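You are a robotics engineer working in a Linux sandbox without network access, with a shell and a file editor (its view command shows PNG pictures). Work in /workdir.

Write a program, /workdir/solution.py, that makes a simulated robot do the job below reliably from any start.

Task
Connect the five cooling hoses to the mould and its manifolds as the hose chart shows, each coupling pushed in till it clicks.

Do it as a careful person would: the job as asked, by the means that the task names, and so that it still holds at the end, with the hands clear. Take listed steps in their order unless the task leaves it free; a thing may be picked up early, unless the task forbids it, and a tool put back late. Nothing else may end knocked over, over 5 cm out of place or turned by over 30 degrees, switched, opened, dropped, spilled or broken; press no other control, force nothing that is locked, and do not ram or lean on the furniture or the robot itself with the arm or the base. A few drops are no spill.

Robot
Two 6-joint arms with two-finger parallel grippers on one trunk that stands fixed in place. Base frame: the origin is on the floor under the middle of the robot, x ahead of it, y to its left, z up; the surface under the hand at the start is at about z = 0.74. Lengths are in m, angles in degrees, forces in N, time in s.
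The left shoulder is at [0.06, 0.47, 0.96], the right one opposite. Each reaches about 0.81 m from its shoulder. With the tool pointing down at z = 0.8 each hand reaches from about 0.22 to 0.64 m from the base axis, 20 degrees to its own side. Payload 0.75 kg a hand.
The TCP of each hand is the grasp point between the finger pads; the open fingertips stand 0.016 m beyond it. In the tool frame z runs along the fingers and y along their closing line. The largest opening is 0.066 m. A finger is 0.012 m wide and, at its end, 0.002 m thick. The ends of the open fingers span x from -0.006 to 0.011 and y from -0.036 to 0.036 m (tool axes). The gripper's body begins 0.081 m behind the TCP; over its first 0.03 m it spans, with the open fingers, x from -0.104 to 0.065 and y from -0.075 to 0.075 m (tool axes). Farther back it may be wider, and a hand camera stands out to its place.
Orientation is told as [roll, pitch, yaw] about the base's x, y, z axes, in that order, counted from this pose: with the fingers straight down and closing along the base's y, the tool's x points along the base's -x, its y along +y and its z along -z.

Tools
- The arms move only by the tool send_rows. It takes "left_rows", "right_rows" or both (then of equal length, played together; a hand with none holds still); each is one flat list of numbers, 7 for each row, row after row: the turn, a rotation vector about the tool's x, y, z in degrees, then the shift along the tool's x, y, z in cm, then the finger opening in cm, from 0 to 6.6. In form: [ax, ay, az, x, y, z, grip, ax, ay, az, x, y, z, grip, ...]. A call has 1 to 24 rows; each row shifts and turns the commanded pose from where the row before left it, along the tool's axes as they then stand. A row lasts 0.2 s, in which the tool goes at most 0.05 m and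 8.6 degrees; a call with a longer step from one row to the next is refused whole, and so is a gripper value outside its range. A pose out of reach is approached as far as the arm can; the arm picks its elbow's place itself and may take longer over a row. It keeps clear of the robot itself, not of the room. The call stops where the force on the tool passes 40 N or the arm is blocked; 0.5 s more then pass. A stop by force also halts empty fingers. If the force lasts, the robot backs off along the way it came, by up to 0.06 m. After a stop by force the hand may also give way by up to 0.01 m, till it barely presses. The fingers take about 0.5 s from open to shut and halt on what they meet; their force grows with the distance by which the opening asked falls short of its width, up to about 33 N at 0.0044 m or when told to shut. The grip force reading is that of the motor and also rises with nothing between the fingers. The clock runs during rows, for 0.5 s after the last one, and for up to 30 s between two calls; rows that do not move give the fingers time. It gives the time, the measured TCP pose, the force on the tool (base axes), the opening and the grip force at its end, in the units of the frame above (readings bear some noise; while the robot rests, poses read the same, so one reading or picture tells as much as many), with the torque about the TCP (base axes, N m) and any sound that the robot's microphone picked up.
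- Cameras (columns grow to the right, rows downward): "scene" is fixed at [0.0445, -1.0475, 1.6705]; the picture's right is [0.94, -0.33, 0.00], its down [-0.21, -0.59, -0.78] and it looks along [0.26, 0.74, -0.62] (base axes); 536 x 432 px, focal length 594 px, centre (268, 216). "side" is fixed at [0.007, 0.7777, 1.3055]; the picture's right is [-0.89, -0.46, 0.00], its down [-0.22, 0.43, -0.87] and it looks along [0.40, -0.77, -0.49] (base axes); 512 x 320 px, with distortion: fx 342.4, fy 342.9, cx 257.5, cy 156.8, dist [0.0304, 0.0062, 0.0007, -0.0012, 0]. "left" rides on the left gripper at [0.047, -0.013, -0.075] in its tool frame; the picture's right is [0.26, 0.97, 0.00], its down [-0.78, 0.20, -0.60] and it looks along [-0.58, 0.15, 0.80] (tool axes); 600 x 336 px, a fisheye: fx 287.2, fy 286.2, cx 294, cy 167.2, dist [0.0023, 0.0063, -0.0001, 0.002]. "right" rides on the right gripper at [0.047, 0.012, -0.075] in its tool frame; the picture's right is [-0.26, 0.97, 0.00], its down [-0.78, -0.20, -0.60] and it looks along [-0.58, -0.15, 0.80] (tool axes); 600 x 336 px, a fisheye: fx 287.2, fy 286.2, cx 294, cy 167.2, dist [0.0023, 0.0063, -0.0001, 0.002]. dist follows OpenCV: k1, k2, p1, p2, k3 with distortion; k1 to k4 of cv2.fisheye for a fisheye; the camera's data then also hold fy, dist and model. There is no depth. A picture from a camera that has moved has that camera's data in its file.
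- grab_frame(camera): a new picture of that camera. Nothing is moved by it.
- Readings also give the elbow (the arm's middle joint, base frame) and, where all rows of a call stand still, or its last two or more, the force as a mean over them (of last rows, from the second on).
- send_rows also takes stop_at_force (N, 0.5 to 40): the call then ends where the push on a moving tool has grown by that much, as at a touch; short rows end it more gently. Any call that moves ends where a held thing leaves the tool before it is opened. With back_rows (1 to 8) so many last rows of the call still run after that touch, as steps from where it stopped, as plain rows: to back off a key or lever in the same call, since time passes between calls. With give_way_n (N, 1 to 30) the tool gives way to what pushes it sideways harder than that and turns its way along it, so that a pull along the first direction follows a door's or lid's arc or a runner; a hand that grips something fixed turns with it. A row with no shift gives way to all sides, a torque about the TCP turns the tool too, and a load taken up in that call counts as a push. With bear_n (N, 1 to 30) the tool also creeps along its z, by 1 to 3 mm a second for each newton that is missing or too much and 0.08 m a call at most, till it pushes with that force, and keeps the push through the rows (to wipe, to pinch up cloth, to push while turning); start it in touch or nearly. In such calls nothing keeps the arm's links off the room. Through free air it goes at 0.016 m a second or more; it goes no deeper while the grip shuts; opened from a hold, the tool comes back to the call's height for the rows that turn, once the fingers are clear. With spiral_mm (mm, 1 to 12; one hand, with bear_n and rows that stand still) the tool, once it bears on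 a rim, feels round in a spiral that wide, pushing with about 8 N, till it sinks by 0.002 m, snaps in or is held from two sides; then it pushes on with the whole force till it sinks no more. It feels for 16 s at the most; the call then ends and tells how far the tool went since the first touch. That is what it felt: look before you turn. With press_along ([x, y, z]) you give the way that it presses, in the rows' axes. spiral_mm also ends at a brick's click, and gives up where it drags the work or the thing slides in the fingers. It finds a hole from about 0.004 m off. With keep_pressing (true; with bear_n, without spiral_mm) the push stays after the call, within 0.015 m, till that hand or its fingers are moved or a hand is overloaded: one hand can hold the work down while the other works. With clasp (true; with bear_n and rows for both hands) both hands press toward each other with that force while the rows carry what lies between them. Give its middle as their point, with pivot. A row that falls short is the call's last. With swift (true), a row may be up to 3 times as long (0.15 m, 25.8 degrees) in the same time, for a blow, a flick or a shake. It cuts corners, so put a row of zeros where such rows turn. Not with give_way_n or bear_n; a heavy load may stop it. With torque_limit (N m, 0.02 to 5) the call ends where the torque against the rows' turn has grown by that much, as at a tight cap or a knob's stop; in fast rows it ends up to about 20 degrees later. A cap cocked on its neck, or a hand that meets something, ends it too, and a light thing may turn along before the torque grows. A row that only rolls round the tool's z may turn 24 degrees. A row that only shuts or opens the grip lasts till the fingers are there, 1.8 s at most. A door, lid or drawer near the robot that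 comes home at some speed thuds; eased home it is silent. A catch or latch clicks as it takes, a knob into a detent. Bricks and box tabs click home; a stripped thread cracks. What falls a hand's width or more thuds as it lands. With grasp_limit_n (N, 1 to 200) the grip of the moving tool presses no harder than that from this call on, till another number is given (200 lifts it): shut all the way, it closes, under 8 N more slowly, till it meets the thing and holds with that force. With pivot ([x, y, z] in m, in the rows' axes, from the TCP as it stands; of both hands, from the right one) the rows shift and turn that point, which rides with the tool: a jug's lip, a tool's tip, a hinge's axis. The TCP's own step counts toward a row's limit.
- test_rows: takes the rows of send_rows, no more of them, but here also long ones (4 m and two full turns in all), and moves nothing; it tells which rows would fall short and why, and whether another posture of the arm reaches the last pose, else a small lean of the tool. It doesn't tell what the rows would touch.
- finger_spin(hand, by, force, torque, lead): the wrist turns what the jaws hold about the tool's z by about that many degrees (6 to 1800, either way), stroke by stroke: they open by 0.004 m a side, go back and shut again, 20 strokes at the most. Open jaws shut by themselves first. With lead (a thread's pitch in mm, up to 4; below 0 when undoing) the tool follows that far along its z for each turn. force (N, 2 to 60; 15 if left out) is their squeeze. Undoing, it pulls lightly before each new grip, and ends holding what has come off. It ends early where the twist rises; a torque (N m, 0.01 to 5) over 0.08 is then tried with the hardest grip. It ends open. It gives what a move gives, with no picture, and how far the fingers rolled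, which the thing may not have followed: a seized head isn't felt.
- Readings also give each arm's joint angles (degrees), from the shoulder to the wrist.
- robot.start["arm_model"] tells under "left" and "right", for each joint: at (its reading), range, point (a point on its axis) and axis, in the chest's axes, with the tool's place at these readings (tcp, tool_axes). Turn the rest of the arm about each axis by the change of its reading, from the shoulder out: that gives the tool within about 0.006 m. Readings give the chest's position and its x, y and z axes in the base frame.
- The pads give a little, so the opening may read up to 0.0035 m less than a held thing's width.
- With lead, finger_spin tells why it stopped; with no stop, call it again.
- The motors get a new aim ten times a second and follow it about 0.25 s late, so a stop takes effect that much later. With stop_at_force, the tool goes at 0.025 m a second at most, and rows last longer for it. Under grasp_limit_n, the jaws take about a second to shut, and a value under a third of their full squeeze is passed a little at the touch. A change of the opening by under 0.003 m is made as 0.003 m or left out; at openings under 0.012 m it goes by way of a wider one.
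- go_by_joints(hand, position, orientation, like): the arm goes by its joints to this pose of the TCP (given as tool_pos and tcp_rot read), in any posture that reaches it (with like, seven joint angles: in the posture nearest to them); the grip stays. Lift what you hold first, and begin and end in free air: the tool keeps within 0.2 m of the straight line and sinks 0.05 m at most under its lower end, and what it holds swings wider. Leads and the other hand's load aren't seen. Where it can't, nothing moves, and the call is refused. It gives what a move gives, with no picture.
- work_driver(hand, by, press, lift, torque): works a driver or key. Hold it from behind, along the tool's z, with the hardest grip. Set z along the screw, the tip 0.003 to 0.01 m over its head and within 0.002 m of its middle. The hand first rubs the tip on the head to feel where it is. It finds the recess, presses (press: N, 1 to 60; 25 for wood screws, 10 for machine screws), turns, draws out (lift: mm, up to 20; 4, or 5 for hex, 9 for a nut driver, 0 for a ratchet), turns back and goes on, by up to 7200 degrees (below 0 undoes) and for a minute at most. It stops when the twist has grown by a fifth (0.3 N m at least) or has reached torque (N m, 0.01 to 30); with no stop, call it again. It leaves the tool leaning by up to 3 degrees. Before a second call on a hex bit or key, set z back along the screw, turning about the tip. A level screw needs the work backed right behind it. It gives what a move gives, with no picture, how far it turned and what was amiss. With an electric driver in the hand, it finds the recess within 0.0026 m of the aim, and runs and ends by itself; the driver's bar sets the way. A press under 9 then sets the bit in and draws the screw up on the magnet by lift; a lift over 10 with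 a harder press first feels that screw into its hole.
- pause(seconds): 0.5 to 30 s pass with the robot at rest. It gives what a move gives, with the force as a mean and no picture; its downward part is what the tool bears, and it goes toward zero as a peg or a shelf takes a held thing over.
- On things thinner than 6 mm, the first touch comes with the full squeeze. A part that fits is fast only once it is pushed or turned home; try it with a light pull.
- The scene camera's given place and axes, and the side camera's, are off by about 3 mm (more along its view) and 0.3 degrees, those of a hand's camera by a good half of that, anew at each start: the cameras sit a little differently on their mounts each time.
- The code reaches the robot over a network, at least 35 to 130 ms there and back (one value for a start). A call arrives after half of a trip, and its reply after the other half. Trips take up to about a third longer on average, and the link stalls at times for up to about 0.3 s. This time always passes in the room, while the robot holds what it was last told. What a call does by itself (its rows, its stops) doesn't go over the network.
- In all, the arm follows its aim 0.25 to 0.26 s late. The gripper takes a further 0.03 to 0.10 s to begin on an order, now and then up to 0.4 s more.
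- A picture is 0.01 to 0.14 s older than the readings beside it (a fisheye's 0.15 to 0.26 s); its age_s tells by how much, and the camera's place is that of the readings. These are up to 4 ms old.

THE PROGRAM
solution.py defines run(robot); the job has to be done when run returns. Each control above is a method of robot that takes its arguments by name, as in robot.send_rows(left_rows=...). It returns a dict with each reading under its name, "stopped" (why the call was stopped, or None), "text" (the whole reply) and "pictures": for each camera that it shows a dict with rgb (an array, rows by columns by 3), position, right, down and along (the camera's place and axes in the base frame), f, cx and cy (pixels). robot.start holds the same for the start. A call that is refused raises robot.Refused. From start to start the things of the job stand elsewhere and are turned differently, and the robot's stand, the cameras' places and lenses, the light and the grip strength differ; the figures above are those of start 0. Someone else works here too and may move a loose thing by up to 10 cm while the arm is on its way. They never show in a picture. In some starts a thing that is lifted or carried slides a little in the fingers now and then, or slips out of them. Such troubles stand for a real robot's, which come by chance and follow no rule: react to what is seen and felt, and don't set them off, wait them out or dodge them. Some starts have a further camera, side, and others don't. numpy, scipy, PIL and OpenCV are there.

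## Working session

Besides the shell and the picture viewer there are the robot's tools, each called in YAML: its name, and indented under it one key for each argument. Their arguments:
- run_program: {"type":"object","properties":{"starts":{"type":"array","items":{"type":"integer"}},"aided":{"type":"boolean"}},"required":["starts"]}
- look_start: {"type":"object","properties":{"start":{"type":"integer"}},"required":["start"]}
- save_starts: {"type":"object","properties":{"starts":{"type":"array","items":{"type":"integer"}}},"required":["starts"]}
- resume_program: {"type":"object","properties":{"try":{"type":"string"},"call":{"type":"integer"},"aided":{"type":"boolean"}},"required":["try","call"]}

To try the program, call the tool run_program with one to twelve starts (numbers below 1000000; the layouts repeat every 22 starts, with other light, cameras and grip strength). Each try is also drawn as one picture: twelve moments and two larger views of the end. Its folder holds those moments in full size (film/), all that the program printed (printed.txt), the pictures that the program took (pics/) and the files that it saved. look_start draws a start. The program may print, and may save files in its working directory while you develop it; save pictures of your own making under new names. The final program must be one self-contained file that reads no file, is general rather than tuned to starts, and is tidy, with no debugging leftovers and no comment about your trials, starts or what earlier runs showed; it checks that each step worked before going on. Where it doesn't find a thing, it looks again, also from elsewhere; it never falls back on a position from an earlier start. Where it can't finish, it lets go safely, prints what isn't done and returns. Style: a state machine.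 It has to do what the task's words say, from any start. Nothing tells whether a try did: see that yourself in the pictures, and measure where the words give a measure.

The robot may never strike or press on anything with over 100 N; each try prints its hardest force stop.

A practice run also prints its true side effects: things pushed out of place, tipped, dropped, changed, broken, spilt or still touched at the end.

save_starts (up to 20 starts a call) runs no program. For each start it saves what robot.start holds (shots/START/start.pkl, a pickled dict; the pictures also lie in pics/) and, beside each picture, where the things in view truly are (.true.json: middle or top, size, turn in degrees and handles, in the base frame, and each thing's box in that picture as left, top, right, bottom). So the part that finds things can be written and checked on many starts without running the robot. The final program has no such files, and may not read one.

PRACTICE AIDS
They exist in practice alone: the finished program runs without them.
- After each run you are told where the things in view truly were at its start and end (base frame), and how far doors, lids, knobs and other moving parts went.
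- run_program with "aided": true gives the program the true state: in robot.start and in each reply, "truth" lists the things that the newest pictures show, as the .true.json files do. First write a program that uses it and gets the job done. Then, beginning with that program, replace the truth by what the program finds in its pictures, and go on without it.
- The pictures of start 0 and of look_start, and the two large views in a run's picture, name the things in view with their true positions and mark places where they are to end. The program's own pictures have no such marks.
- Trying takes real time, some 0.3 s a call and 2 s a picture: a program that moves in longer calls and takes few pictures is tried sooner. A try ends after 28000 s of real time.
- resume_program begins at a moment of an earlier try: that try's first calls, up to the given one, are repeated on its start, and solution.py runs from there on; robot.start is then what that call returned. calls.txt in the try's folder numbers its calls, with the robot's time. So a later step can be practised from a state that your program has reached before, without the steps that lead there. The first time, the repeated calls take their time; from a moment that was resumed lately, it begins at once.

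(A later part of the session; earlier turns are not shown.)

run_program:
  starts: [44,45,46,49,53,54,55,57,64,65,72,84]

```text
start 44: the program ran to its end; ended at 756 s after 585 calls; force stops 0; side effects: none; picture: runs/020_start44/film.png
truly, at the start (base frame, m): blue hose middle [0.402, 0.433, 0.745]; blue coupling middle [0.528, 0.422, 0.748], turned -123.0 degrees; blue coupling middle [0.463, 0.322, 0.748], turned -123.0 degrees; blue hose middle [0.323, 0.094, 0.745]; blue coupling middle [0.439, 0.144, 0.748], turned -95.0 degrees; blue coupling middle [0.428, 0.025, 0.748], turned -95.0 degrees; black hose middle [0.297, 0.005, 0.748]; black coupling middle [0.414, 0.054, 0.748], turned -93.0 degrees; black coupling middle [0.404, -0.058, 0.748], turned -93.0 degrees; red hose middle [0.319, -0.171, 0.745]; red coupling middle [0.437, -0.126, 0.748], turned -97.0 degrees; red coupling middle [0.421, -0.245, 0.748], turned -97.0 degrees; red hose middle [0.372, -0.422, 0.745]; red coupling middle [0.474, -0.347, 0.748], turned -82.0 degrees; red coupling middle [0.49, -0.466, 0.748], turned -82.0 degrees
truly, at the end (base frame, m): blue hose middle [0.405, 0.187, 0.773]; blue coupling middle [0.513, 0.262, 0.79], turned -90.0 degrees; blue coupling middle [0.513, 0.112, 0.79], turned -90.0 degrees; blue hose middle [0.41, 0.118, 0.77]; blue coupling middle [0.513, 0.215, 0.79], turned -90.0 degrees; blue coupling middle [0.513, 0.022, 0.79], turned -89.0 degrees; black hose middle [0.404, 0.0, 0.771]; black coupling middle [0.513, 0.067, 0.79], turned -90.0 degrees; black coupling middle [0.513, -0.067, 0.79], turned -90.0 degrees; red hose middle [0.408, -0.119, 0.775]; red coupling middle [0.513, -0.023, 0.79], turned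 -89.0 degrees; red coupling middle [0.513, -0.215, 0.79], turned -90.0 degrees; red hose middle [0.404, -0.187, 0.776]; red coupling middle [0.513, -0.112, 0.79], turned -90.0 degrees; red coupling middle [0.513, -0.262, 0.79], turned -90.0 degrees
[585] All five hoses are connected.
real 683 s

start 45: the program ran to its end; ended at 1028 s after 734 calls; force stops 5, the hardest at 50 N; side effects: none; picture: runs/020_start45/film.png
truly, at the start (base frame, m): blue hose middle [0.266, 0.319, 0.747]; blue coupling middle [0.383, 0.334, 0.748], turned -115.0 degrees; blue coupling middle [0.358, 0.234, 0.749], turned -105.0 degrees; blue hose middle [0.369, 0.228, 0.745]; blue coupling middle [0.481, 0.288, 0.748], turned -88.0 degrees; blue coupling middle [0.481, 0.169, 0.748], turned -92.0 degrees; black hose middle [0.344, 0.054, 0.746]; black coupling middle [0.471, 0.113, 0.748], turned -114.0 degrees; black coupling middle [0.421, 0.003, 0.748], turned -114.0 degrees; red hose middle [0.257, -0.054, 0.748]; red coupling middle [0.347, 0.037, 0.749], turned -70.0 degrees; red coupling middle [0.377, -0.072, 0.748], turned -70.0 degrees; red hose middle [0.402, -0.301, 0.745]; red coupling middle [0.528, -0.316, 0.748], turned -125.0 degrees; red coupling middle [0.458, -0.414, 0.748], turned -125.0 degrees
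truly, at the end (base frame, m): blue hose middle [0.407, 0.167, 0.776]; blue coupling middle [0.511, 0.265, 0.789], turned -89.0 degrees; blue coupling middle [0.513, 0.073, 0.79], turned -90.0 degrees; blue hose middle [0.405, 0.238, 0.769]; blue coupling middle [0.513, 0.312, 0.79], turned -91.0 degrees; blue coupling middle [0.513, 0.163, 0.789], turned -90.0 degrees; black hose middle [0.421, 0.008, 0.776]; black coupling middle [0.513, 0.118, 0.79], turned -90.0 degrees; black coupling middle [0.513, -0.017, 0.79], turned -90.0 degrees; red hose middle [0.406, -0.136, 0.768]; red coupling middle [0.513, -0.062, 0.79], turned -89.0 degrees; red coupling middle [0.512, -0.212, 0.789], turned -90.0 degrees; red hose middle [0.408, -0.068, 0.776]; red coupling middle [0.513, 0.028, 0.79], turned -90.0 degrees; red coupling middle [0.513, -0.165, 0.79], turned -90.0 degrees
[385] Setback: something keeps the fingers from the coupling
[472] Setback: something keeps the fingers from the coupling
[734] All five hoses are connected.
real 854 s

start 46: the program ran to its end; ended at 869 s after 651 calls; force stops 0; side effects: none; picture: runs/020_start46/film.png
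truly, at the start (base frame, m): blue hose middle [0.396, 0.465, 0.745]; blue coupling middle [0.471, 0.567, 0.748], turned -65.0 degrees; blue coupling middle [0.521, 0.457, 0.748], turned -63.0 degrees; blue hose middle [0.316, 0.356, 0.745]; blue coupling middle [0.427, 0.305, 0.748], turned -141.0 degrees; blue coupling middle [0.363, 0.251, 0.748], turned -126.0 degrees; black hose middle [0.258, 0.143, 0.745]; black coupling middle [0.379, 0.182, 0.748], turned -97.0 degrees; black coupling middle [0.359, 0.083, 0.748], turned -91.0 degrees; red hose middle [0.293, -0.005, 0.745]; red coupling middle [0.421, -0.016, 0.748], turned -122.0 degrees; red coupling middle [0.352, -0.114, 0.748], turned -123.0 degrees; red hose middle [0.293, -0.29, 0.745]; red coupling middle [0.353, -0.179, 0.748], turned -57.0 degrees; red coupling middle [0.419, -0.28, 0.748], turned -57.0 degrees
truly, at the end (base frame, m): blue hose middle [0.354, 0.287, 0.777]; blue coupling middle [0.463, 0.362, 0.79], turned -90.0 degrees; blue coupling middle [0.463, 0.212, 0.79], turned -90.0 degrees; blue hose middle [0.358, 0.218, 0.775]; blue coupling middle [0.463, 0.315, 0.79], turned -90.0 degrees; blue coupling middle [0.463, 0.123, 0.79], turned -91.0 degrees; black hose middle [0.355, 0.101, 0.77]; black coupling middle [0.463, 0.168, 0.79], turned -90.0 degrees; black coupling middle [0.463, 0.033, 0.79], turned -90.0 degrees; red hose middle [0.358, -0.018, 0.775]; red coupling middle [0.463, 0.078, 0.79], turned -90.0 degrees; red coupling middle [0.463, -0.115, 0.79], turned -90.0 degrees; red hose middle [0.354, -0.086, 0.777]; red coupling middle [0.463, -0.012, 0.79], turned -91.0 degrees; red coupling middle [0.463, -0.162, 0.79], turned -90.0 degrees
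[651] All five hoses are connected.
real 755 s

start 49: the program ran to its end; ended at 759 s after 574 calls; force stops 0; side effects: none; picture: runs/020_start49/film.png
truly, at the start (base frame, m): blue hose middle [0.271, 0.231, 0.745]; blue coupling middle [0.385, 0.27, 0.748], turned -100.0 degrees; blue coupling middle [0.38, 0.176, 0.748], turned -88.0 degrees; blue hose middle [0.301, 0.02, 0.745]; blue coupling middle [0.416, 0.072, 0.748], turned -94.0 degrees; blue coupling middle [0.409, -0.045, 0.748], turned -93.0 degrees; black hose middle [0.351, 0.1, 0.748]; black coupling middle [0.483, 0.119, 0.748], turned -104.0 degrees; black coupling middle [0.429, 0.007, 0.748], turned -109.0 degrees; red hose middle [0.316, -0.219, 0.745]; red coupling middle [0.418, -0.143, 0.748], turned -82.0 degrees; red coupling middle [0.435, -0.262, 0.748], turned -82.0 degrees; red hose middle [0.371, -0.438, 0.745]; red coupling middle [0.488, -0.391, 0.748], turned -97.0 degrees; red coupling middle [0.474, -0.511, 0.748], turned -97.0 degrees
truly, at the end (base frame, m): blue hose middle [0.413, 0.107, 0.777]; blue coupling middle [0.513, 0.212, 0.79], turned -89.0 degrees; blue coupling middle [0.512, 0.062, 0.79], turned -88.0 degrees; blue hose middle [0.408, 0.071, 0.772]; blue coupling middle [0.513, 0.165, 0.79], turned -89.0 degrees; blue coupling middle [0.512, -0.027, 0.789], turned -90.0 degrees; black hose middle [0.407, -0.037, 0.771]; black coupling middle [0.513, 0.018, 0.79], turned -90.0 degrees; black coupling middle [0.513, -0.117, 0.79], turned -90.0 degrees; red hose middle [0.409, -0.169, 0.771]; red coupling middle [0.513, -0.073, 0.79], turned -90.0 degrees; red coupling middle [0.513, -0.265, 0.79], turned -90.0 degrees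; red hose middle [0.405, -0.237, 0.773]; red coupling middle [0.513, -0.163, 0.79], turned -90.0 degrees; red coupling middle [0.513, -0.312, 0.79], turned -90.0 degrees
[460] Setback: something keeps the fingers from the coupling
[574] All five hoses are connected.
real 646 s

start 53: the program ran to its end; ended at 763 s after 573 calls; force stops 0; side effects: none; picture: runs/020_start53/film.png
truly, at the start (base frame, m): blue hose middle [0.358, 0.441, 0.745]; blue coupling middle [0.484, 0.457, 0.748], turned -111.0 degrees; blue coupling middle [0.44, 0.345, 0.748], turned -111.0 degrees; blue hose middle [0.313, 0.255, 0.745]; blue coupling middle [0.431, 0.3, 0.748], turned -97.0 degrees; blue coupling middle [0.415, 0.181, 0.748], turned -97.0 degrees; black hose middle [0.327, 0.05, 0.745]; black coupling middle [0.432, 0.12, 0.748], turned -85.0 degrees; black coupling middle [0.443, 0.0, 0.748], turned -85.0 degrees; red hose middle [0.349, -0.083, 0.745]; red coupling middle [0.471, -0.05, 0.748], turned -103.0 degrees; red coupling middle [0.443, -0.167, 0.748], turned -103.0 degrees; red hose middle [0.359, -0.332, 0.745]; red coupling middle [0.477, -0.288, 0.748], turned -98.0 degrees; red coupling middle [0.46, -0.407, 0.748], turned -98.0 degrees
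truly, at the end (base frame, m): blue hose middle [0.404, 0.237, 0.777]; blue coupling middle [0.513, 0.312, 0.79], turned -91.0 degrees; blue coupling middle [0.513, 0.163, 0.79], turned -90.0 degrees; blue hose middle [0.408, 0.169, 0.775]; blue coupling middle [0.513, 0.265, 0.79], turned -90.0 degrees; blue coupling middle [0.513, 0.073, 0.79], turned -90.0 degrees; black hose middle [0.405, 0.053, 0.766]; black coupling middle [0.513, 0.118, 0.79], turned -90.0 degrees; black coupling middle [0.512, -0.017, 0.789], turned -90.0 degrees; red hose middle [0.409, -0.069, 0.771]; red coupling middle [0.513, 0.028, 0.79], turned -90.0 degrees; red coupling middle [0.513, -0.165, 0.79], turned -90.0 degrees; red hose middle [0.405, -0.137, 0.774]; red coupling middle [0.513, -0.062, 0.79], turned -90.0 degrees; red coupling middle [0.513, -0.212, 0.79], turned -90.0 degrees
[573] All five hoses are connected.
real 662 s

start 54: the program ran to its end; ended at 776 s after 573 calls; force stops 0; side effects: none; picture: runs/020_start54/film.png
truly, at the start (base frame, m): blue hose middle [0.309, 0.475, 0.748]; blue coupling middle [0.398, 0.496, 0.749], turned 120.0 degrees; blue coupling middle [0.402, 0.416, 0.748], turned 40.0 degrees; blue hose middle [0.341, 0.278, 0.745]; blue coupling middle [0.467, 0.3, 0.748], turned -107.0 degrees; blue coupling middle [0.427, 0.187, 0.748], turned -109.0 degrees; black hose middle [0.325, 0.15, 0.745]; black coupling middle [0.451, 0.13, 0.748], turned -127.0 degrees; black coupling middle [0.376, 0.036, 0.748], turned -128.0 degrees; red hose middle [0.329, -0.163, 0.745]; red coupling middle [0.421, -0.076, 0.748], turned -75.0 degrees; red coupling middle [0.452, -0.192, 0.748], turned -75.0 degrees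; red hose middle [0.401, -0.355, 0.745]; red coupling middle [0.465, -0.246, 0.748], turned -58.0 degrees; red coupling middle [0.528, -0.348, 0.748], turned -58.0 degrees
truly, at the end (base frame, m): blue hose middle [0.435, 0.257, 0.805]; blue coupling middle [0.513, 0.163, 0.79], turned 88.0 degrees; blue coupling middle [0.513, 0.312, 0.79], turned -90.0 degrees; blue hose middle [0.408, 0.168, 0.774]; blue coupling middle [0.513, 0.265, 0.79], turned -89.0 degrees; blue coupling middle [0.513, 0.072, 0.79], turned -90.0 degrees; black hose middle [0.405, 0.05, 0.768]; black coupling middle [0.513, 0.118, 0.79], turned -90.0 degrees; black coupling middle [0.513, -0.018, 0.79], turned -90.0 degrees; red hose middle [0.409, -0.069, 0.774]; red coupling middle [0.513, 0.028, 0.79], turned -90.0 degrees; red coupling middle [0.513, -0.165, 0.79], turned -90.0 degrees; red hose middle [0.404, -0.136, 0.774]; red coupling middle [0.513, -0.062, 0.79], turned -90.0 degrees; red coupling middle [0.513, -0.212, 0.789], turned -89.0 degrees
[573] All five hoses are connected.
real 654 s

start 55: the program ran to its end; ended at 767 s after 566 calls; force stops 0; side effects: none; picture: runs/020_start55/film.png
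truly, at the start (base frame, m): blue hose middle [0.37, 0.423, 0.745]; blue coupling middle [0.448, 0.521, 0.748], turned -65.0 degrees; blue coupling middle [0.498, 0.412, 0.748], turned -65.0 degrees; blue hose middle [0.304, 0.248, 0.745]; blue coupling middle [0.378, 0.351, 0.748], turned -64.0 degrees; blue coupling middle [0.431, 0.243, 0.748], turned -64.0 degrees; black hose middle [0.329, 0.117, 0.745]; black coupling middle [0.449, 0.159, 0.748], turned -99.0 degrees; black coupling middle [0.43, 0.04, 0.748], turned -99.0 degrees; red hose middle [0.299, -0.066, 0.745]; red coupling middle [0.417, -0.022, 0.748], turned -98.0 degrees; red coupling middle [0.4, -0.141, 0.748], turned -98.0 degrees; red hose middle [0.371, -0.331, 0.745]; red coupling middle [0.437, -0.223, 0.748], turned -60.0 degrees; red coupling middle [0.498, -0.326, 0.748], turned -60.0 degrees
truly, at the end (base frame, m): blue hose middle [0.404, 0.29, 0.774]; blue coupling middle [0.513, 0.362, 0.79], turned -90.0 degrees; blue coupling middle [0.513, 0.213, 0.79], turned -90.0 degrees; blue hose middle [0.409, 0.218, 0.773]; blue coupling middle [0.513, 0.315, 0.79], turned -90.0 degrees; blue coupling middle [0.513, 0.123, 0.79], turned -90.0 degrees; black hose middle [0.405, 0.101, 0.769]; black coupling middle [0.513, 0.168, 0.79], turned -90.0 degrees; black coupling middle [0.513, 0.033, 0.79], turned -90.0 degrees; red hose middle [0.408, -0.019, 0.774]; red coupling middle [0.513, 0.078, 0.79], turned -90.0 degrees; red coupling middle [0.513, -0.115, 0.79], turned -90.0 degrees; red hose middle [0.404, -0.087, 0.777]; red coupling middle [0.513, -0.012, 0.79], turned -90.0 degrees; red coupling middle [0.513, -0.162, 0.79], turned -90.0 degrees
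[566] All five hoses are connected.
real 632 s

start 57: the program ran to its end; ended at 911 s after 667 calls; force stops 0; side effects: none; picture: runs/020_start57/film.png
truly, at the start (base frame, m): blue hose middle [0.385, 0.485, 0.745]; blue coupling middle [0.511, 0.499, 0.748], turned -112.0 degrees; blue coupling middle [0.467, 0.388, 0.748], turned -112.0 degrees; blue hose middle [0.362, 0.303, 0.745]; blue coupling middle [0.488, 0.32, 0.748], turned -111.0 degrees; blue coupling middle [0.445, 0.208, 0.748], turned -111.0 degrees; black hose middle [0.313, 0.023, 0.745]; black coupling middle [0.414, 0.099, 0.748], turned -82.0 degrees; black coupling middle [0.432, -0.02, 0.748], turned -82.0 degrees; red hose middle [0.359, -0.165, 0.745]; red coupling middle [0.422, -0.057, 0.748], turned -61.0 degrees; red coupling middle [0.498, -0.188, 0.748], turned -78.0 degrees; red hose middle [0.362, -0.153, 0.752]; red coupling middle [0.485, -0.134, 0.748], turned -109.0 degrees; red coupling middle [0.448, -0.246, 0.749], turned -110.0 degrees
truly, at the end (base frame, m): blue hose middle [0.404, 0.238, 0.777]; blue coupling middle [0.513, 0.312, 0.79], turned -90.0 degrees; blue coupling middle [0.513, 0.163, 0.79], turned -90.0 degrees; blue hose middle [0.408, 0.168, 0.775]; blue coupling middle [0.513, 0.265, 0.79], turned -89.0 degrees; blue coupling middle [0.513, 0.073, 0.79], turned -90.0 degrees; black hose middle [0.405, 0.051, 0.77]; black coupling middle [0.513, 0.118, 0.79], turned -90.0 degrees; black coupling middle [0.513, -0.018, 0.79], turned -90.0 degrees; red hose middle [0.413, -0.121, 0.772]; red coupling middle [0.513, -0.062, 0.79], turned -90.0 degrees; red coupling middle [0.512, -0.212, 0.789], turned -90.0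 degrees; red hose middle [0.408, -0.068, 0.775]; red coupling middle [0.513, 0.027, 0.79], turned -89.0 degrees; red coupling middle [0.513, -0.165, 0.79], turned -89.0 degrees
[556] Setback: the coupling cannot be brought before its port
[601] Setback: the fingers did not close on one coupling
[667] All five hoses are connected.
real 791 s

start 64: the program ran to its end; ended at 777 s after 580 calls; force stops 1, the hardest at 40 N; side effects: none; picture: runs/020_start64/film.png
truly, at the start (base frame, m): blue hose middle [0.312, 0.266, 0.745]; blue coupling middle [0.399, 0.357, 0.748], turned -72.0 degrees; blue coupling middle [0.436, 0.242, 0.748], turned -72.0 degrees; blue hose middle [0.369, 0.044, 0.745]; blue coupling middle [0.488, 0.086, 0.748], turned -99.0 degrees; blue coupling middle [0.47, -0.033, 0.748], turned -99.0 degrees; black hose middle [0.307, -0.021, 0.748]; black coupling middle [0.421, 0.033, 0.748], turned -90.0 degrees; black coupling middle [0.416, -0.079, 0.748], turned -91.0 degrees; red hose middle [0.313, -0.225, 0.745]; red coupling middle [0.422, -0.161, 0.748], turned -88.0 degrees; red coupling middle [0.426, -0.281, 0.748], turned -88.0 degrees; red hose middle [0.262, -0.37, 0.745]; red coupling middle [0.385, -0.339, 0.748], turned -104.0 degrees; red coupling middle [0.355, -0.455, 0.748], turned -104.0 degrees
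truly, at the end (base frame, m): blue hose middle [0.405, 0.137, 0.774]; blue coupling middle [0.513, 0.212, 0.79], turned -90.0 degrees; blue coupling middle [0.513, 0.063, 0.79], turned -90.0 degrees; blue hose middle [0.409, 0.069, 0.77]; blue coupling middle [0.513, 0.165, 0.79], turned -89.0 degrees; blue coupling middle [0.513, -0.027, 0.79], turned -90.0 degrees; black hose middle [0.405, -0.051, 0.77]; black coupling middle [0.513, 0.018, 0.79], turned -90.0 degrees; black coupling middle [0.513, -0.117, 0.789], turned -89.0 degrees; red hose middle [0.409, -0.168, 0.773]; red coupling middle [0.513, -0.073, 0.79], turned -89.0 degrees; red coupling middle [0.513, -0.265, 0.79], turned -90.0 degrees; red hose middle [0.404, -0.237, 0.775]; red coupling middle [0.513, -0.162, 0.79], turned -90.0 degrees; red coupling middle [0.513, -0.312, 0.79], turned -90.0 degrees
[580] All five hoses are connected.
real 691 s

start 65: the program ran to its end; ended at 782 s after 605 calls; force stops 1, the hardest at 40 N; side effects: none; picture: runs/020_start65/film.png
truly, at the start (base frame, m): blue hose middle [0.381, 0.321, 0.745]; blue coupling middle [0.501, 0.359, 0.748], turned -101.0 degrees; blue coupling middle [0.479, 0.242, 0.748], turned -101.0 degrees; blue hose middle [0.315, 0.135, 0.745]; blue coupling middle [0.428, 0.191, 0.748], turned -92.0 degrees; blue coupling middle [0.425, 0.071, 0.748], turned -92.0 degrees; black hose middle [0.346, 0.001, 0.745]; black coupling middle [0.472, -0.014, 0.748], turned -125.0 degrees; black coupling middle [0.403, -0.112, 0.748], turned -125.0 degrees; red hose middle [0.31, -0.197, 0.745]; red coupling middle [0.432, -0.162, 0.748], turned -102.0 degrees; red coupling middle [0.407, -0.279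, 0.748], turned -102.0 degrees; red hose middle [0.392, -0.408, 0.745]; red coupling middle [0.478, -0.315, 0.748], turned -71.0 degrees; red coupling middle [0.517, -0.429, 0.748], turned -71.0 degrees
truly, at the end (base frame, m): blue hose middle [0.405, 0.136, 0.773]; blue coupling middle [0.513, 0.212, 0.79], turned -90.0 degrees; blue coupling middle [0.513, 0.062, 0.789], turned -90.0 degrees; blue hose middle [0.409, 0.069, 0.772]; blue coupling middle [0.513, 0.165, 0.79], turned -90.0 degrees; blue coupling middle [0.513, -0.027, 0.79], turned -90.0 degrees; black hose middle [0.406, -0.05, 0.767]; black coupling middle [0.513, 0.017, 0.79], turned -90.0 degrees; black coupling middle [0.513, -0.117, 0.79], turned -90.0 degrees; red hose middle [0.408, -0.172, 0.773]; red coupling middle [0.513, -0.073, 0.79], turned -88.0 degrees; red coupling middle [0.513, -0.265, 0.79], turned -90.0 degrees; red hose middle [0.404, -0.237, 0.775]; red coupling middle [0.513, -0.163, 0.79], turned -90.0 degrees; red coupling middle [0.513, -0.312, 0.79], turned -90.0 degrees
[605] All five hoses are connected.
real 663 s

start 72: the program ran to its end; ended at 837 s after 635 calls; force stops 0; side effects: none; picture: runs/020_start72/film.png
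truly, at the start (base frame, m): blue hose middle [0.467, 0.471, 0.745]; blue coupling middle [0.59, 0.497, 0.748], turned -107.0 degrees; blue coupling middle [0.556, 0.382, 0.748], turned -107.0 degrees; blue hose middle [0.354, 0.141, 0.745]; blue coupling middle [0.468, 0.195, 0.748], turned -92.0 degrees; blue coupling middle [0.463, 0.075, 0.748], turned -94.0 degrees; black hose middle [0.35, 0.107, 0.748]; black coupling middle [0.472, 0.12, 0.748], turned -114.0 degrees; black coupling middle [0.432, 0.007, 0.748], turned -114.0 degrees; red hose middle [0.342, -0.075, 0.745]; red coupling middle [0.467, -0.055, 0.748], turned -109.0 degrees; red coupling middle [0.427, -0.168, 0.748], turned -109.0 degrees; red hose middle [0.44, -0.304, 0.745]; red coupling middle [0.566, -0.304, 0.748], turned -118.0 degrees; red coupling middle [0.509, -0.41, 0.748], turned -118.0 degrees
truly, at the end (base frame, m): blue hose middle [0.405, 0.238, 0.774]; blue coupling middle [0.513, 0.312, 0.79], turned -90.0 degrees; blue coupling middle [0.513, 0.162, 0.79], turned -90.0 degrees; blue hose middle [0.41, 0.168, 0.77]; blue coupling middle [0.513, 0.265, 0.79], turned -89.0 degrees; blue coupling middle [0.513, 0.072, 0.79], turned -89.0 degrees; black hose middle [0.404, 0.051, 0.771]; black coupling middle [0.513, 0.118, 0.789], turned -91.0 degrees; black coupling middle [0.513, -0.017, 0.789], turned -91.0 degrees; red hose middle [0.408, -0.068, 0.775]; red coupling middle [0.513, 0.027, 0.79], turned -90.0 degrees; red coupling middle [0.513, -0.165, 0.79], turned -90.0 degrees; red hose middle [0.404, -0.137, 0.775]; red coupling middle [0.513, -0.063, 0.79], turned -90.0 degrees; red coupling middle [0.513, -0.212, 0.79], turned -90.0 degrees
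[635] All five hoses are connected.
real 763 s

start 84: the program ran to its end; ended at 770 s after 592 calls; force stops 1, the hardest at 40 N; side effects: none; picture: runs/020_start84/film.png
truly, at the start (base frame, m): blue hose middle [0.37, 0.536, 0.745]; blue coupling middle [0.495, 0.513, 0.748], turned -129.0 degrees; blue coupling middle [0.42, 0.419, 0.748], turned -129.0 degrees; blue hose middle [0.314, 0.33, 0.745]; blue coupling middle [0.429, 0.347, 0.748], turned -109.0 degrees; blue coupling middle [0.418, 0.273, 0.748], turned -91.0 degrees; black hose middle [0.328, 0.175, 0.745]; black coupling middle [0.456, 0.181, 0.748], turned -116.0 degrees; black coupling middle [0.4, 0.074, 0.748], turned -113.0 degrees; red hose middle [0.377, 0.003, 0.749]; red coupling middle [0.491, 0.068, 0.748], turned -93.0 degrees; red coupling middle [0.484, -0.051, 0.748], turned -93.0 degrees; red hose middle [0.346, -0.22, 0.745]; red coupling middle [0.471, -0.2, 0.748], turned -109.0 degrees; red coupling middle [0.431, -0.313, 0.748], turned -109.0 degrees
truly, at the end (base frame, m): blue hose middle [0.404, 0.287, 0.775]; blue coupling middle [0.513, 0.362, 0.79], turned -90.0 degrees; blue coupling middle [0.513, 0.212, 0.79], turned -90.0 degrees; blue hose middle [0.408, 0.218, 0.775]; blue coupling middle [0.513, 0.315, 0.79], turned -89.0 degrees; blue coupling middle [0.513, 0.123, 0.79], turned -90.0 degrees; black hose middle [0.403, 0.098, 0.774]; black coupling middle [0.513, 0.167, 0.79], turned -90.0 degrees; black coupling middle [0.512, 0.032, 0.79], turned -89.0 degrees; red hose middle [0.411, -0.025, 0.77]; red coupling middle [0.513, 0.077, 0.79], turned -90.0 degrees; red coupling middle [0.513, -0.115, 0.79], turned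 -91.0 degrees; red hose middle [0.405, -0.087, 0.771]; red coupling middle [0.512, -0.012, 0.789], turned -90.0 degrees; red coupling middle [0.513, -0.162, 0.79], turned -90.0 degrees
[592] All five hoses are connected.
real 665 s
```

```bash
cd /workdir && cat > nt.sh <<'E'
awk -F'[][]' -v a=$2 -v b=$3 '$2>=a && $2<=b' /workdir/runs/$1/notes.txt | cut -c1-${W:-170} | grep -v "   \(blue\|black\|red\) \|-- \(choose\|carry\)"; echo
E
chmod +x nt.sh; python3 pu.py -f $(ls runs | grep ^020); grep "move\|Setback\|seat\|snap\|stopped\|shut" runs/020_start45/notes.txt | cut -c1-190
```

```text
45  642 r red C  l17 r0   ax 20 t0 [-0.2, 0.3]       | 4/0 [3.1, -4.1, 0.7] 
64  271 r red 6  l25 r0   ax 24 t0 [-0.3, 0.8]      12:2.8 18:3.3 | 20/0 [3.4, -2.1, -2.3] 
65  447 l blu 3  l25 r-16 ax 23 t0 [-0.8, 0.7]      12:4.8 18:8.1 20:9.4 23:10.7 | 23/9 [10.7, -0.2, 1.0] 
84  538 l red 4  l25 r0   ax 17 t0 [0.4, -0.6]      12:5.1 18:10.4 20:11.4 24:11.6 27:12.0 | 27/10 [12.0, 0.1, -0.0] 
(9, 'inner') 9/9 mean force 21.2
(9, 'outer') 17/17 mean force 22.9
(17, 'inner') 23/23 mean force 23.3
(17, 'outer') 23/24 mean force 22.9
(25, 'inner') 39/42 mean force 21.3
(25, 'outer') 8/8 mean force 21.2
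(31, 'inner') 1/1 mean force 18.0
[34] move right red [-157.5 -122.6    8. ] D {'lean': 17, 'roll': 0, 'place': -0.006, 'opening': 0.034} roll 0 cost 0.13 None
[44]   shut 0.0144 [-2.2  1.7  1. ]
[65]   press 25/0.0 [16.6 -0.8  0. ] [-24.1  -0.3  -1.4] snap  b0.8 [0.  0.7]
[93] move left blue [-56.3 118.2   8. ] 1 {'lean': 25, 'roll': 0, 'place': -0.006, 'opening': 0.034} roll 0 cost 0.06 None
[101]   shut 0.0144 [-1.9  0.2  1.2]
[123]   press 22/0.0 [17.  -0.4  0.4] [-21.1   4.9  -1.1] snap  b1.6 [0.1 0.4]
[151] move left blue [-167.1  175.8    8. ] 3 {'lean': 31, 'roll': 0, 'place': -0.006, 'opening': 0.034} roll 0 cost 0.74 None
[160]   shut 0.0148 [ 1.9 -1.2  3.8]
[178]   press 18/0.0 [14.  -0.6  0.2] [-22.6   7.3   2.4] snap  b0.4 [-0. -0.]
[204] move left blue [-149.5  272.4    8. ] B {'lean': 17, 'roll': 0, 'place': -0.006, 'opening': 0.034} roll 0 cost 0.18 None
[213]   shut 0.0144 [-0.2  0.1  2.8]
[236]   press 27/0.0 [16.2 -0.   0.6] [-27.    4.    0.3] snap  b1.2 [-0.1  0.8]
[265] move right red [-187.6  -18.3    8. ] 6 {'lean': 17, 'roll': 0, 'place': -0.002, 'opening': 0.0235} roll 0 cost 1.19 None
[274]   shut 0.0148 [-0.8  1.4  1. ]
[295]   press 24/7.8 [15.9 -0.6  0.9] [-29.3 -12.3  -0.4] snap  b0.4 [0.  0.4]
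[321] move left black [-64.9  63.4   8. ] 2 {'lean': 25, 'roll': 0, 'place': -0.006, 'opening': 0.034} roll 0 cost 0.31 None
[329]   shut 0.0144 [-2.8 -2.   1.2]
[352]   press 24/0.0 [17.5 -0.5  0.6] [-20.1   1.5  -0.5] snap  b1.6 [0.2 0.5]
[378] move left blue [-49.8 243.7   8. ] A {'lean': 17, 'roll': 0, 'place': -0.006, 'opening': 0.028} roll 0 cost 1.28 None
[385] PRINT Setback: something keeps the fingers from the coupling
[410] move right black [-103.4  -51.3    8. ] 5 {'lean': 25, 'roll': 8, 'place': -0.006, 'opening': 0.034} roll 0 cost 1.46 None
[418]   shut 0.0144 [1.  0.3 1.7]
[439]   press 18/2.8 [16.3 -0.5  0.6] [-21.6 -10.5  -3.8] snap  b1.6 [-0.2  0.2]
[465] move left blue [-49.3 243.6   8. ] A {'lean': 25, 'roll': 0, 'place': -0.01, 'opening': 0.034} roll 0 cost 2.16 None
[472] PRINT Setback: something keeps the fingers from the coupling
[497] move right red [  -6.9 -365.5    8. ] 4 {'lean': 0, 'roll': 0, 'place': -0.006, 'opening': 0.034} roll None cost 2.44 [ -70. -325.    8.]
[506]   shut 0.0144 [-0.9 -0.2 -1. ]
[534] move right red [ -72.7 -326.6    8. ] 4 {'lean': 17, 'roll': 0, 'place': -0.006, 'opening': 0.034} roll 24 cost 1.90 None
[543]   shut 0.0144 [0.4 2.1 0.7]
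[566]   press 27/15.6 [16.1 -0.6  1.4] [-14.3  -1.2   0.4] snap  b0.8 [-0.4  0.8]
[590] move right red [-127.3 -265.1    8. ] C {'lean': 17, 'roll': 0, 'place': -0.006, 'opening': 0.034} roll 0 cost 2.45 None
[600]   shut 0.0148 [ 9.7 -4.   8. ]
[621] move right red [-130.3 -209.     8. ] C {'lean': 17, 'roll': 0, 'place': -0.006, 'opening': 0.034} roll 0 cost 0.10 None
[630]   shut 0.0144 [0.5 0.9 0.8]
[663]   press 20/0.0 [15.7 -0.8  0.8] [-20.    1.7  -2. ] snap  b0.4 [-0.2  0.1]
[685] move left blue [-48.9 243.8   8. ] A {'lean': 9, 'roll': 0, 'place': -0.006, 'opening': 0.028} roll 0 cost 2.93 None
[693]   shut 0.0148 [3.5 5.8 0.7]
[714]   press 22/0.0 [16.   0.2  0.3] [-20.6   3.3   3.8] snap  b1.6 [0.4 1.3]
[732]   seat A 0.75 14.7 21
[732]   seat B 0.67 17.1 5
[732]   seat 1 0.72 17.8 12
[732]   seat 2 0.73 14.4 60
[732]   seat 3 0.71 15.0 35
[732]   seat 4 0.72 14.7 42
[732]   seat 5 0.71 14.8 32
[732]   seat 6 0.76 14.9 27
[732]   seat C 0.73 17.1 25
[732]   seat D 0.69 13.7 32
[732]   seat A 0.75 14.7 21
[732]   seat B 0.67 17.1 5
[732]   seat 1 0.72 17.8 12
[732]   seat 2 0.73 14.4 60
[732]   seat 3 0.71 15.0 35
[732]   seat 4 0.72 14.7 42
[732]   seat 5 0.71 14.8 32
[732]   seat 6 0.76 14.9 27
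[732]   seat C 0.73 17.1 25
[732]   seat D 0.69 13.7 32
```

```bash
cd /workdir && ls && wc -l src/*.py final.py && cat build.py && cat solution.py
```

```text
RESUME
__pycache__
an1.py
an10.py
an11.py
an12.py
an13.py
an14.py
an15.py
an16.py
an17.py
an18.py
an19.py
an2.py
an20.py
an3.py
an4.py
an5.py
an6.py
an7.py
an8.py
an9.py
build.py
bundle.py
bundle2.py
bundle3.py
cam.py
dev.py
devrun.py
ex.py
exp.py
final.py
harness.py
hv.py
kin.py
lay.py
lg.py
mkheld.py
nt.sh
pics
prog.py
pu.py
reach.py
rec.py
rig0.py
runs
shots
solution.py
src
src_v1
start0
sv.py
t1.py
t10.py
t11.py
t12.py
t13.py
t2.py
t3.py
t4.py
t5.py
t6.py
t7.py
t8.py
t9.py
tmp
util.py
    69 src/a_geometry.py
   170 src/b_camera.py
   150 src/c_mould.py
   127 src/d_arm.py
   248 src/e_coupling.py
   100 src/f_hose.py
   153 src/g_hand.py
   222 src/h_plan.py
   396 src/i_job.py
  1633 final.py
  3268 total
import glob,re
def build():
    s='\n\n'.join(open(f).read().rstrip('\n')+'\n' for f in sorted(glob.glob('/workdir/src/*.py')))
    open('/workdir/prog.py','w').write(s+'\n\nnote=snapshot=lambda *a,**k:None\n')
    open('/workdir/final.py','w').write(''.join(l for l in s.splitlines(True) if not l.rstrip().endswith('#DBG')))
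if __name__=='__main__': build()
import sys; sys.path.insert(0,'/workdir')
from harness import run
```

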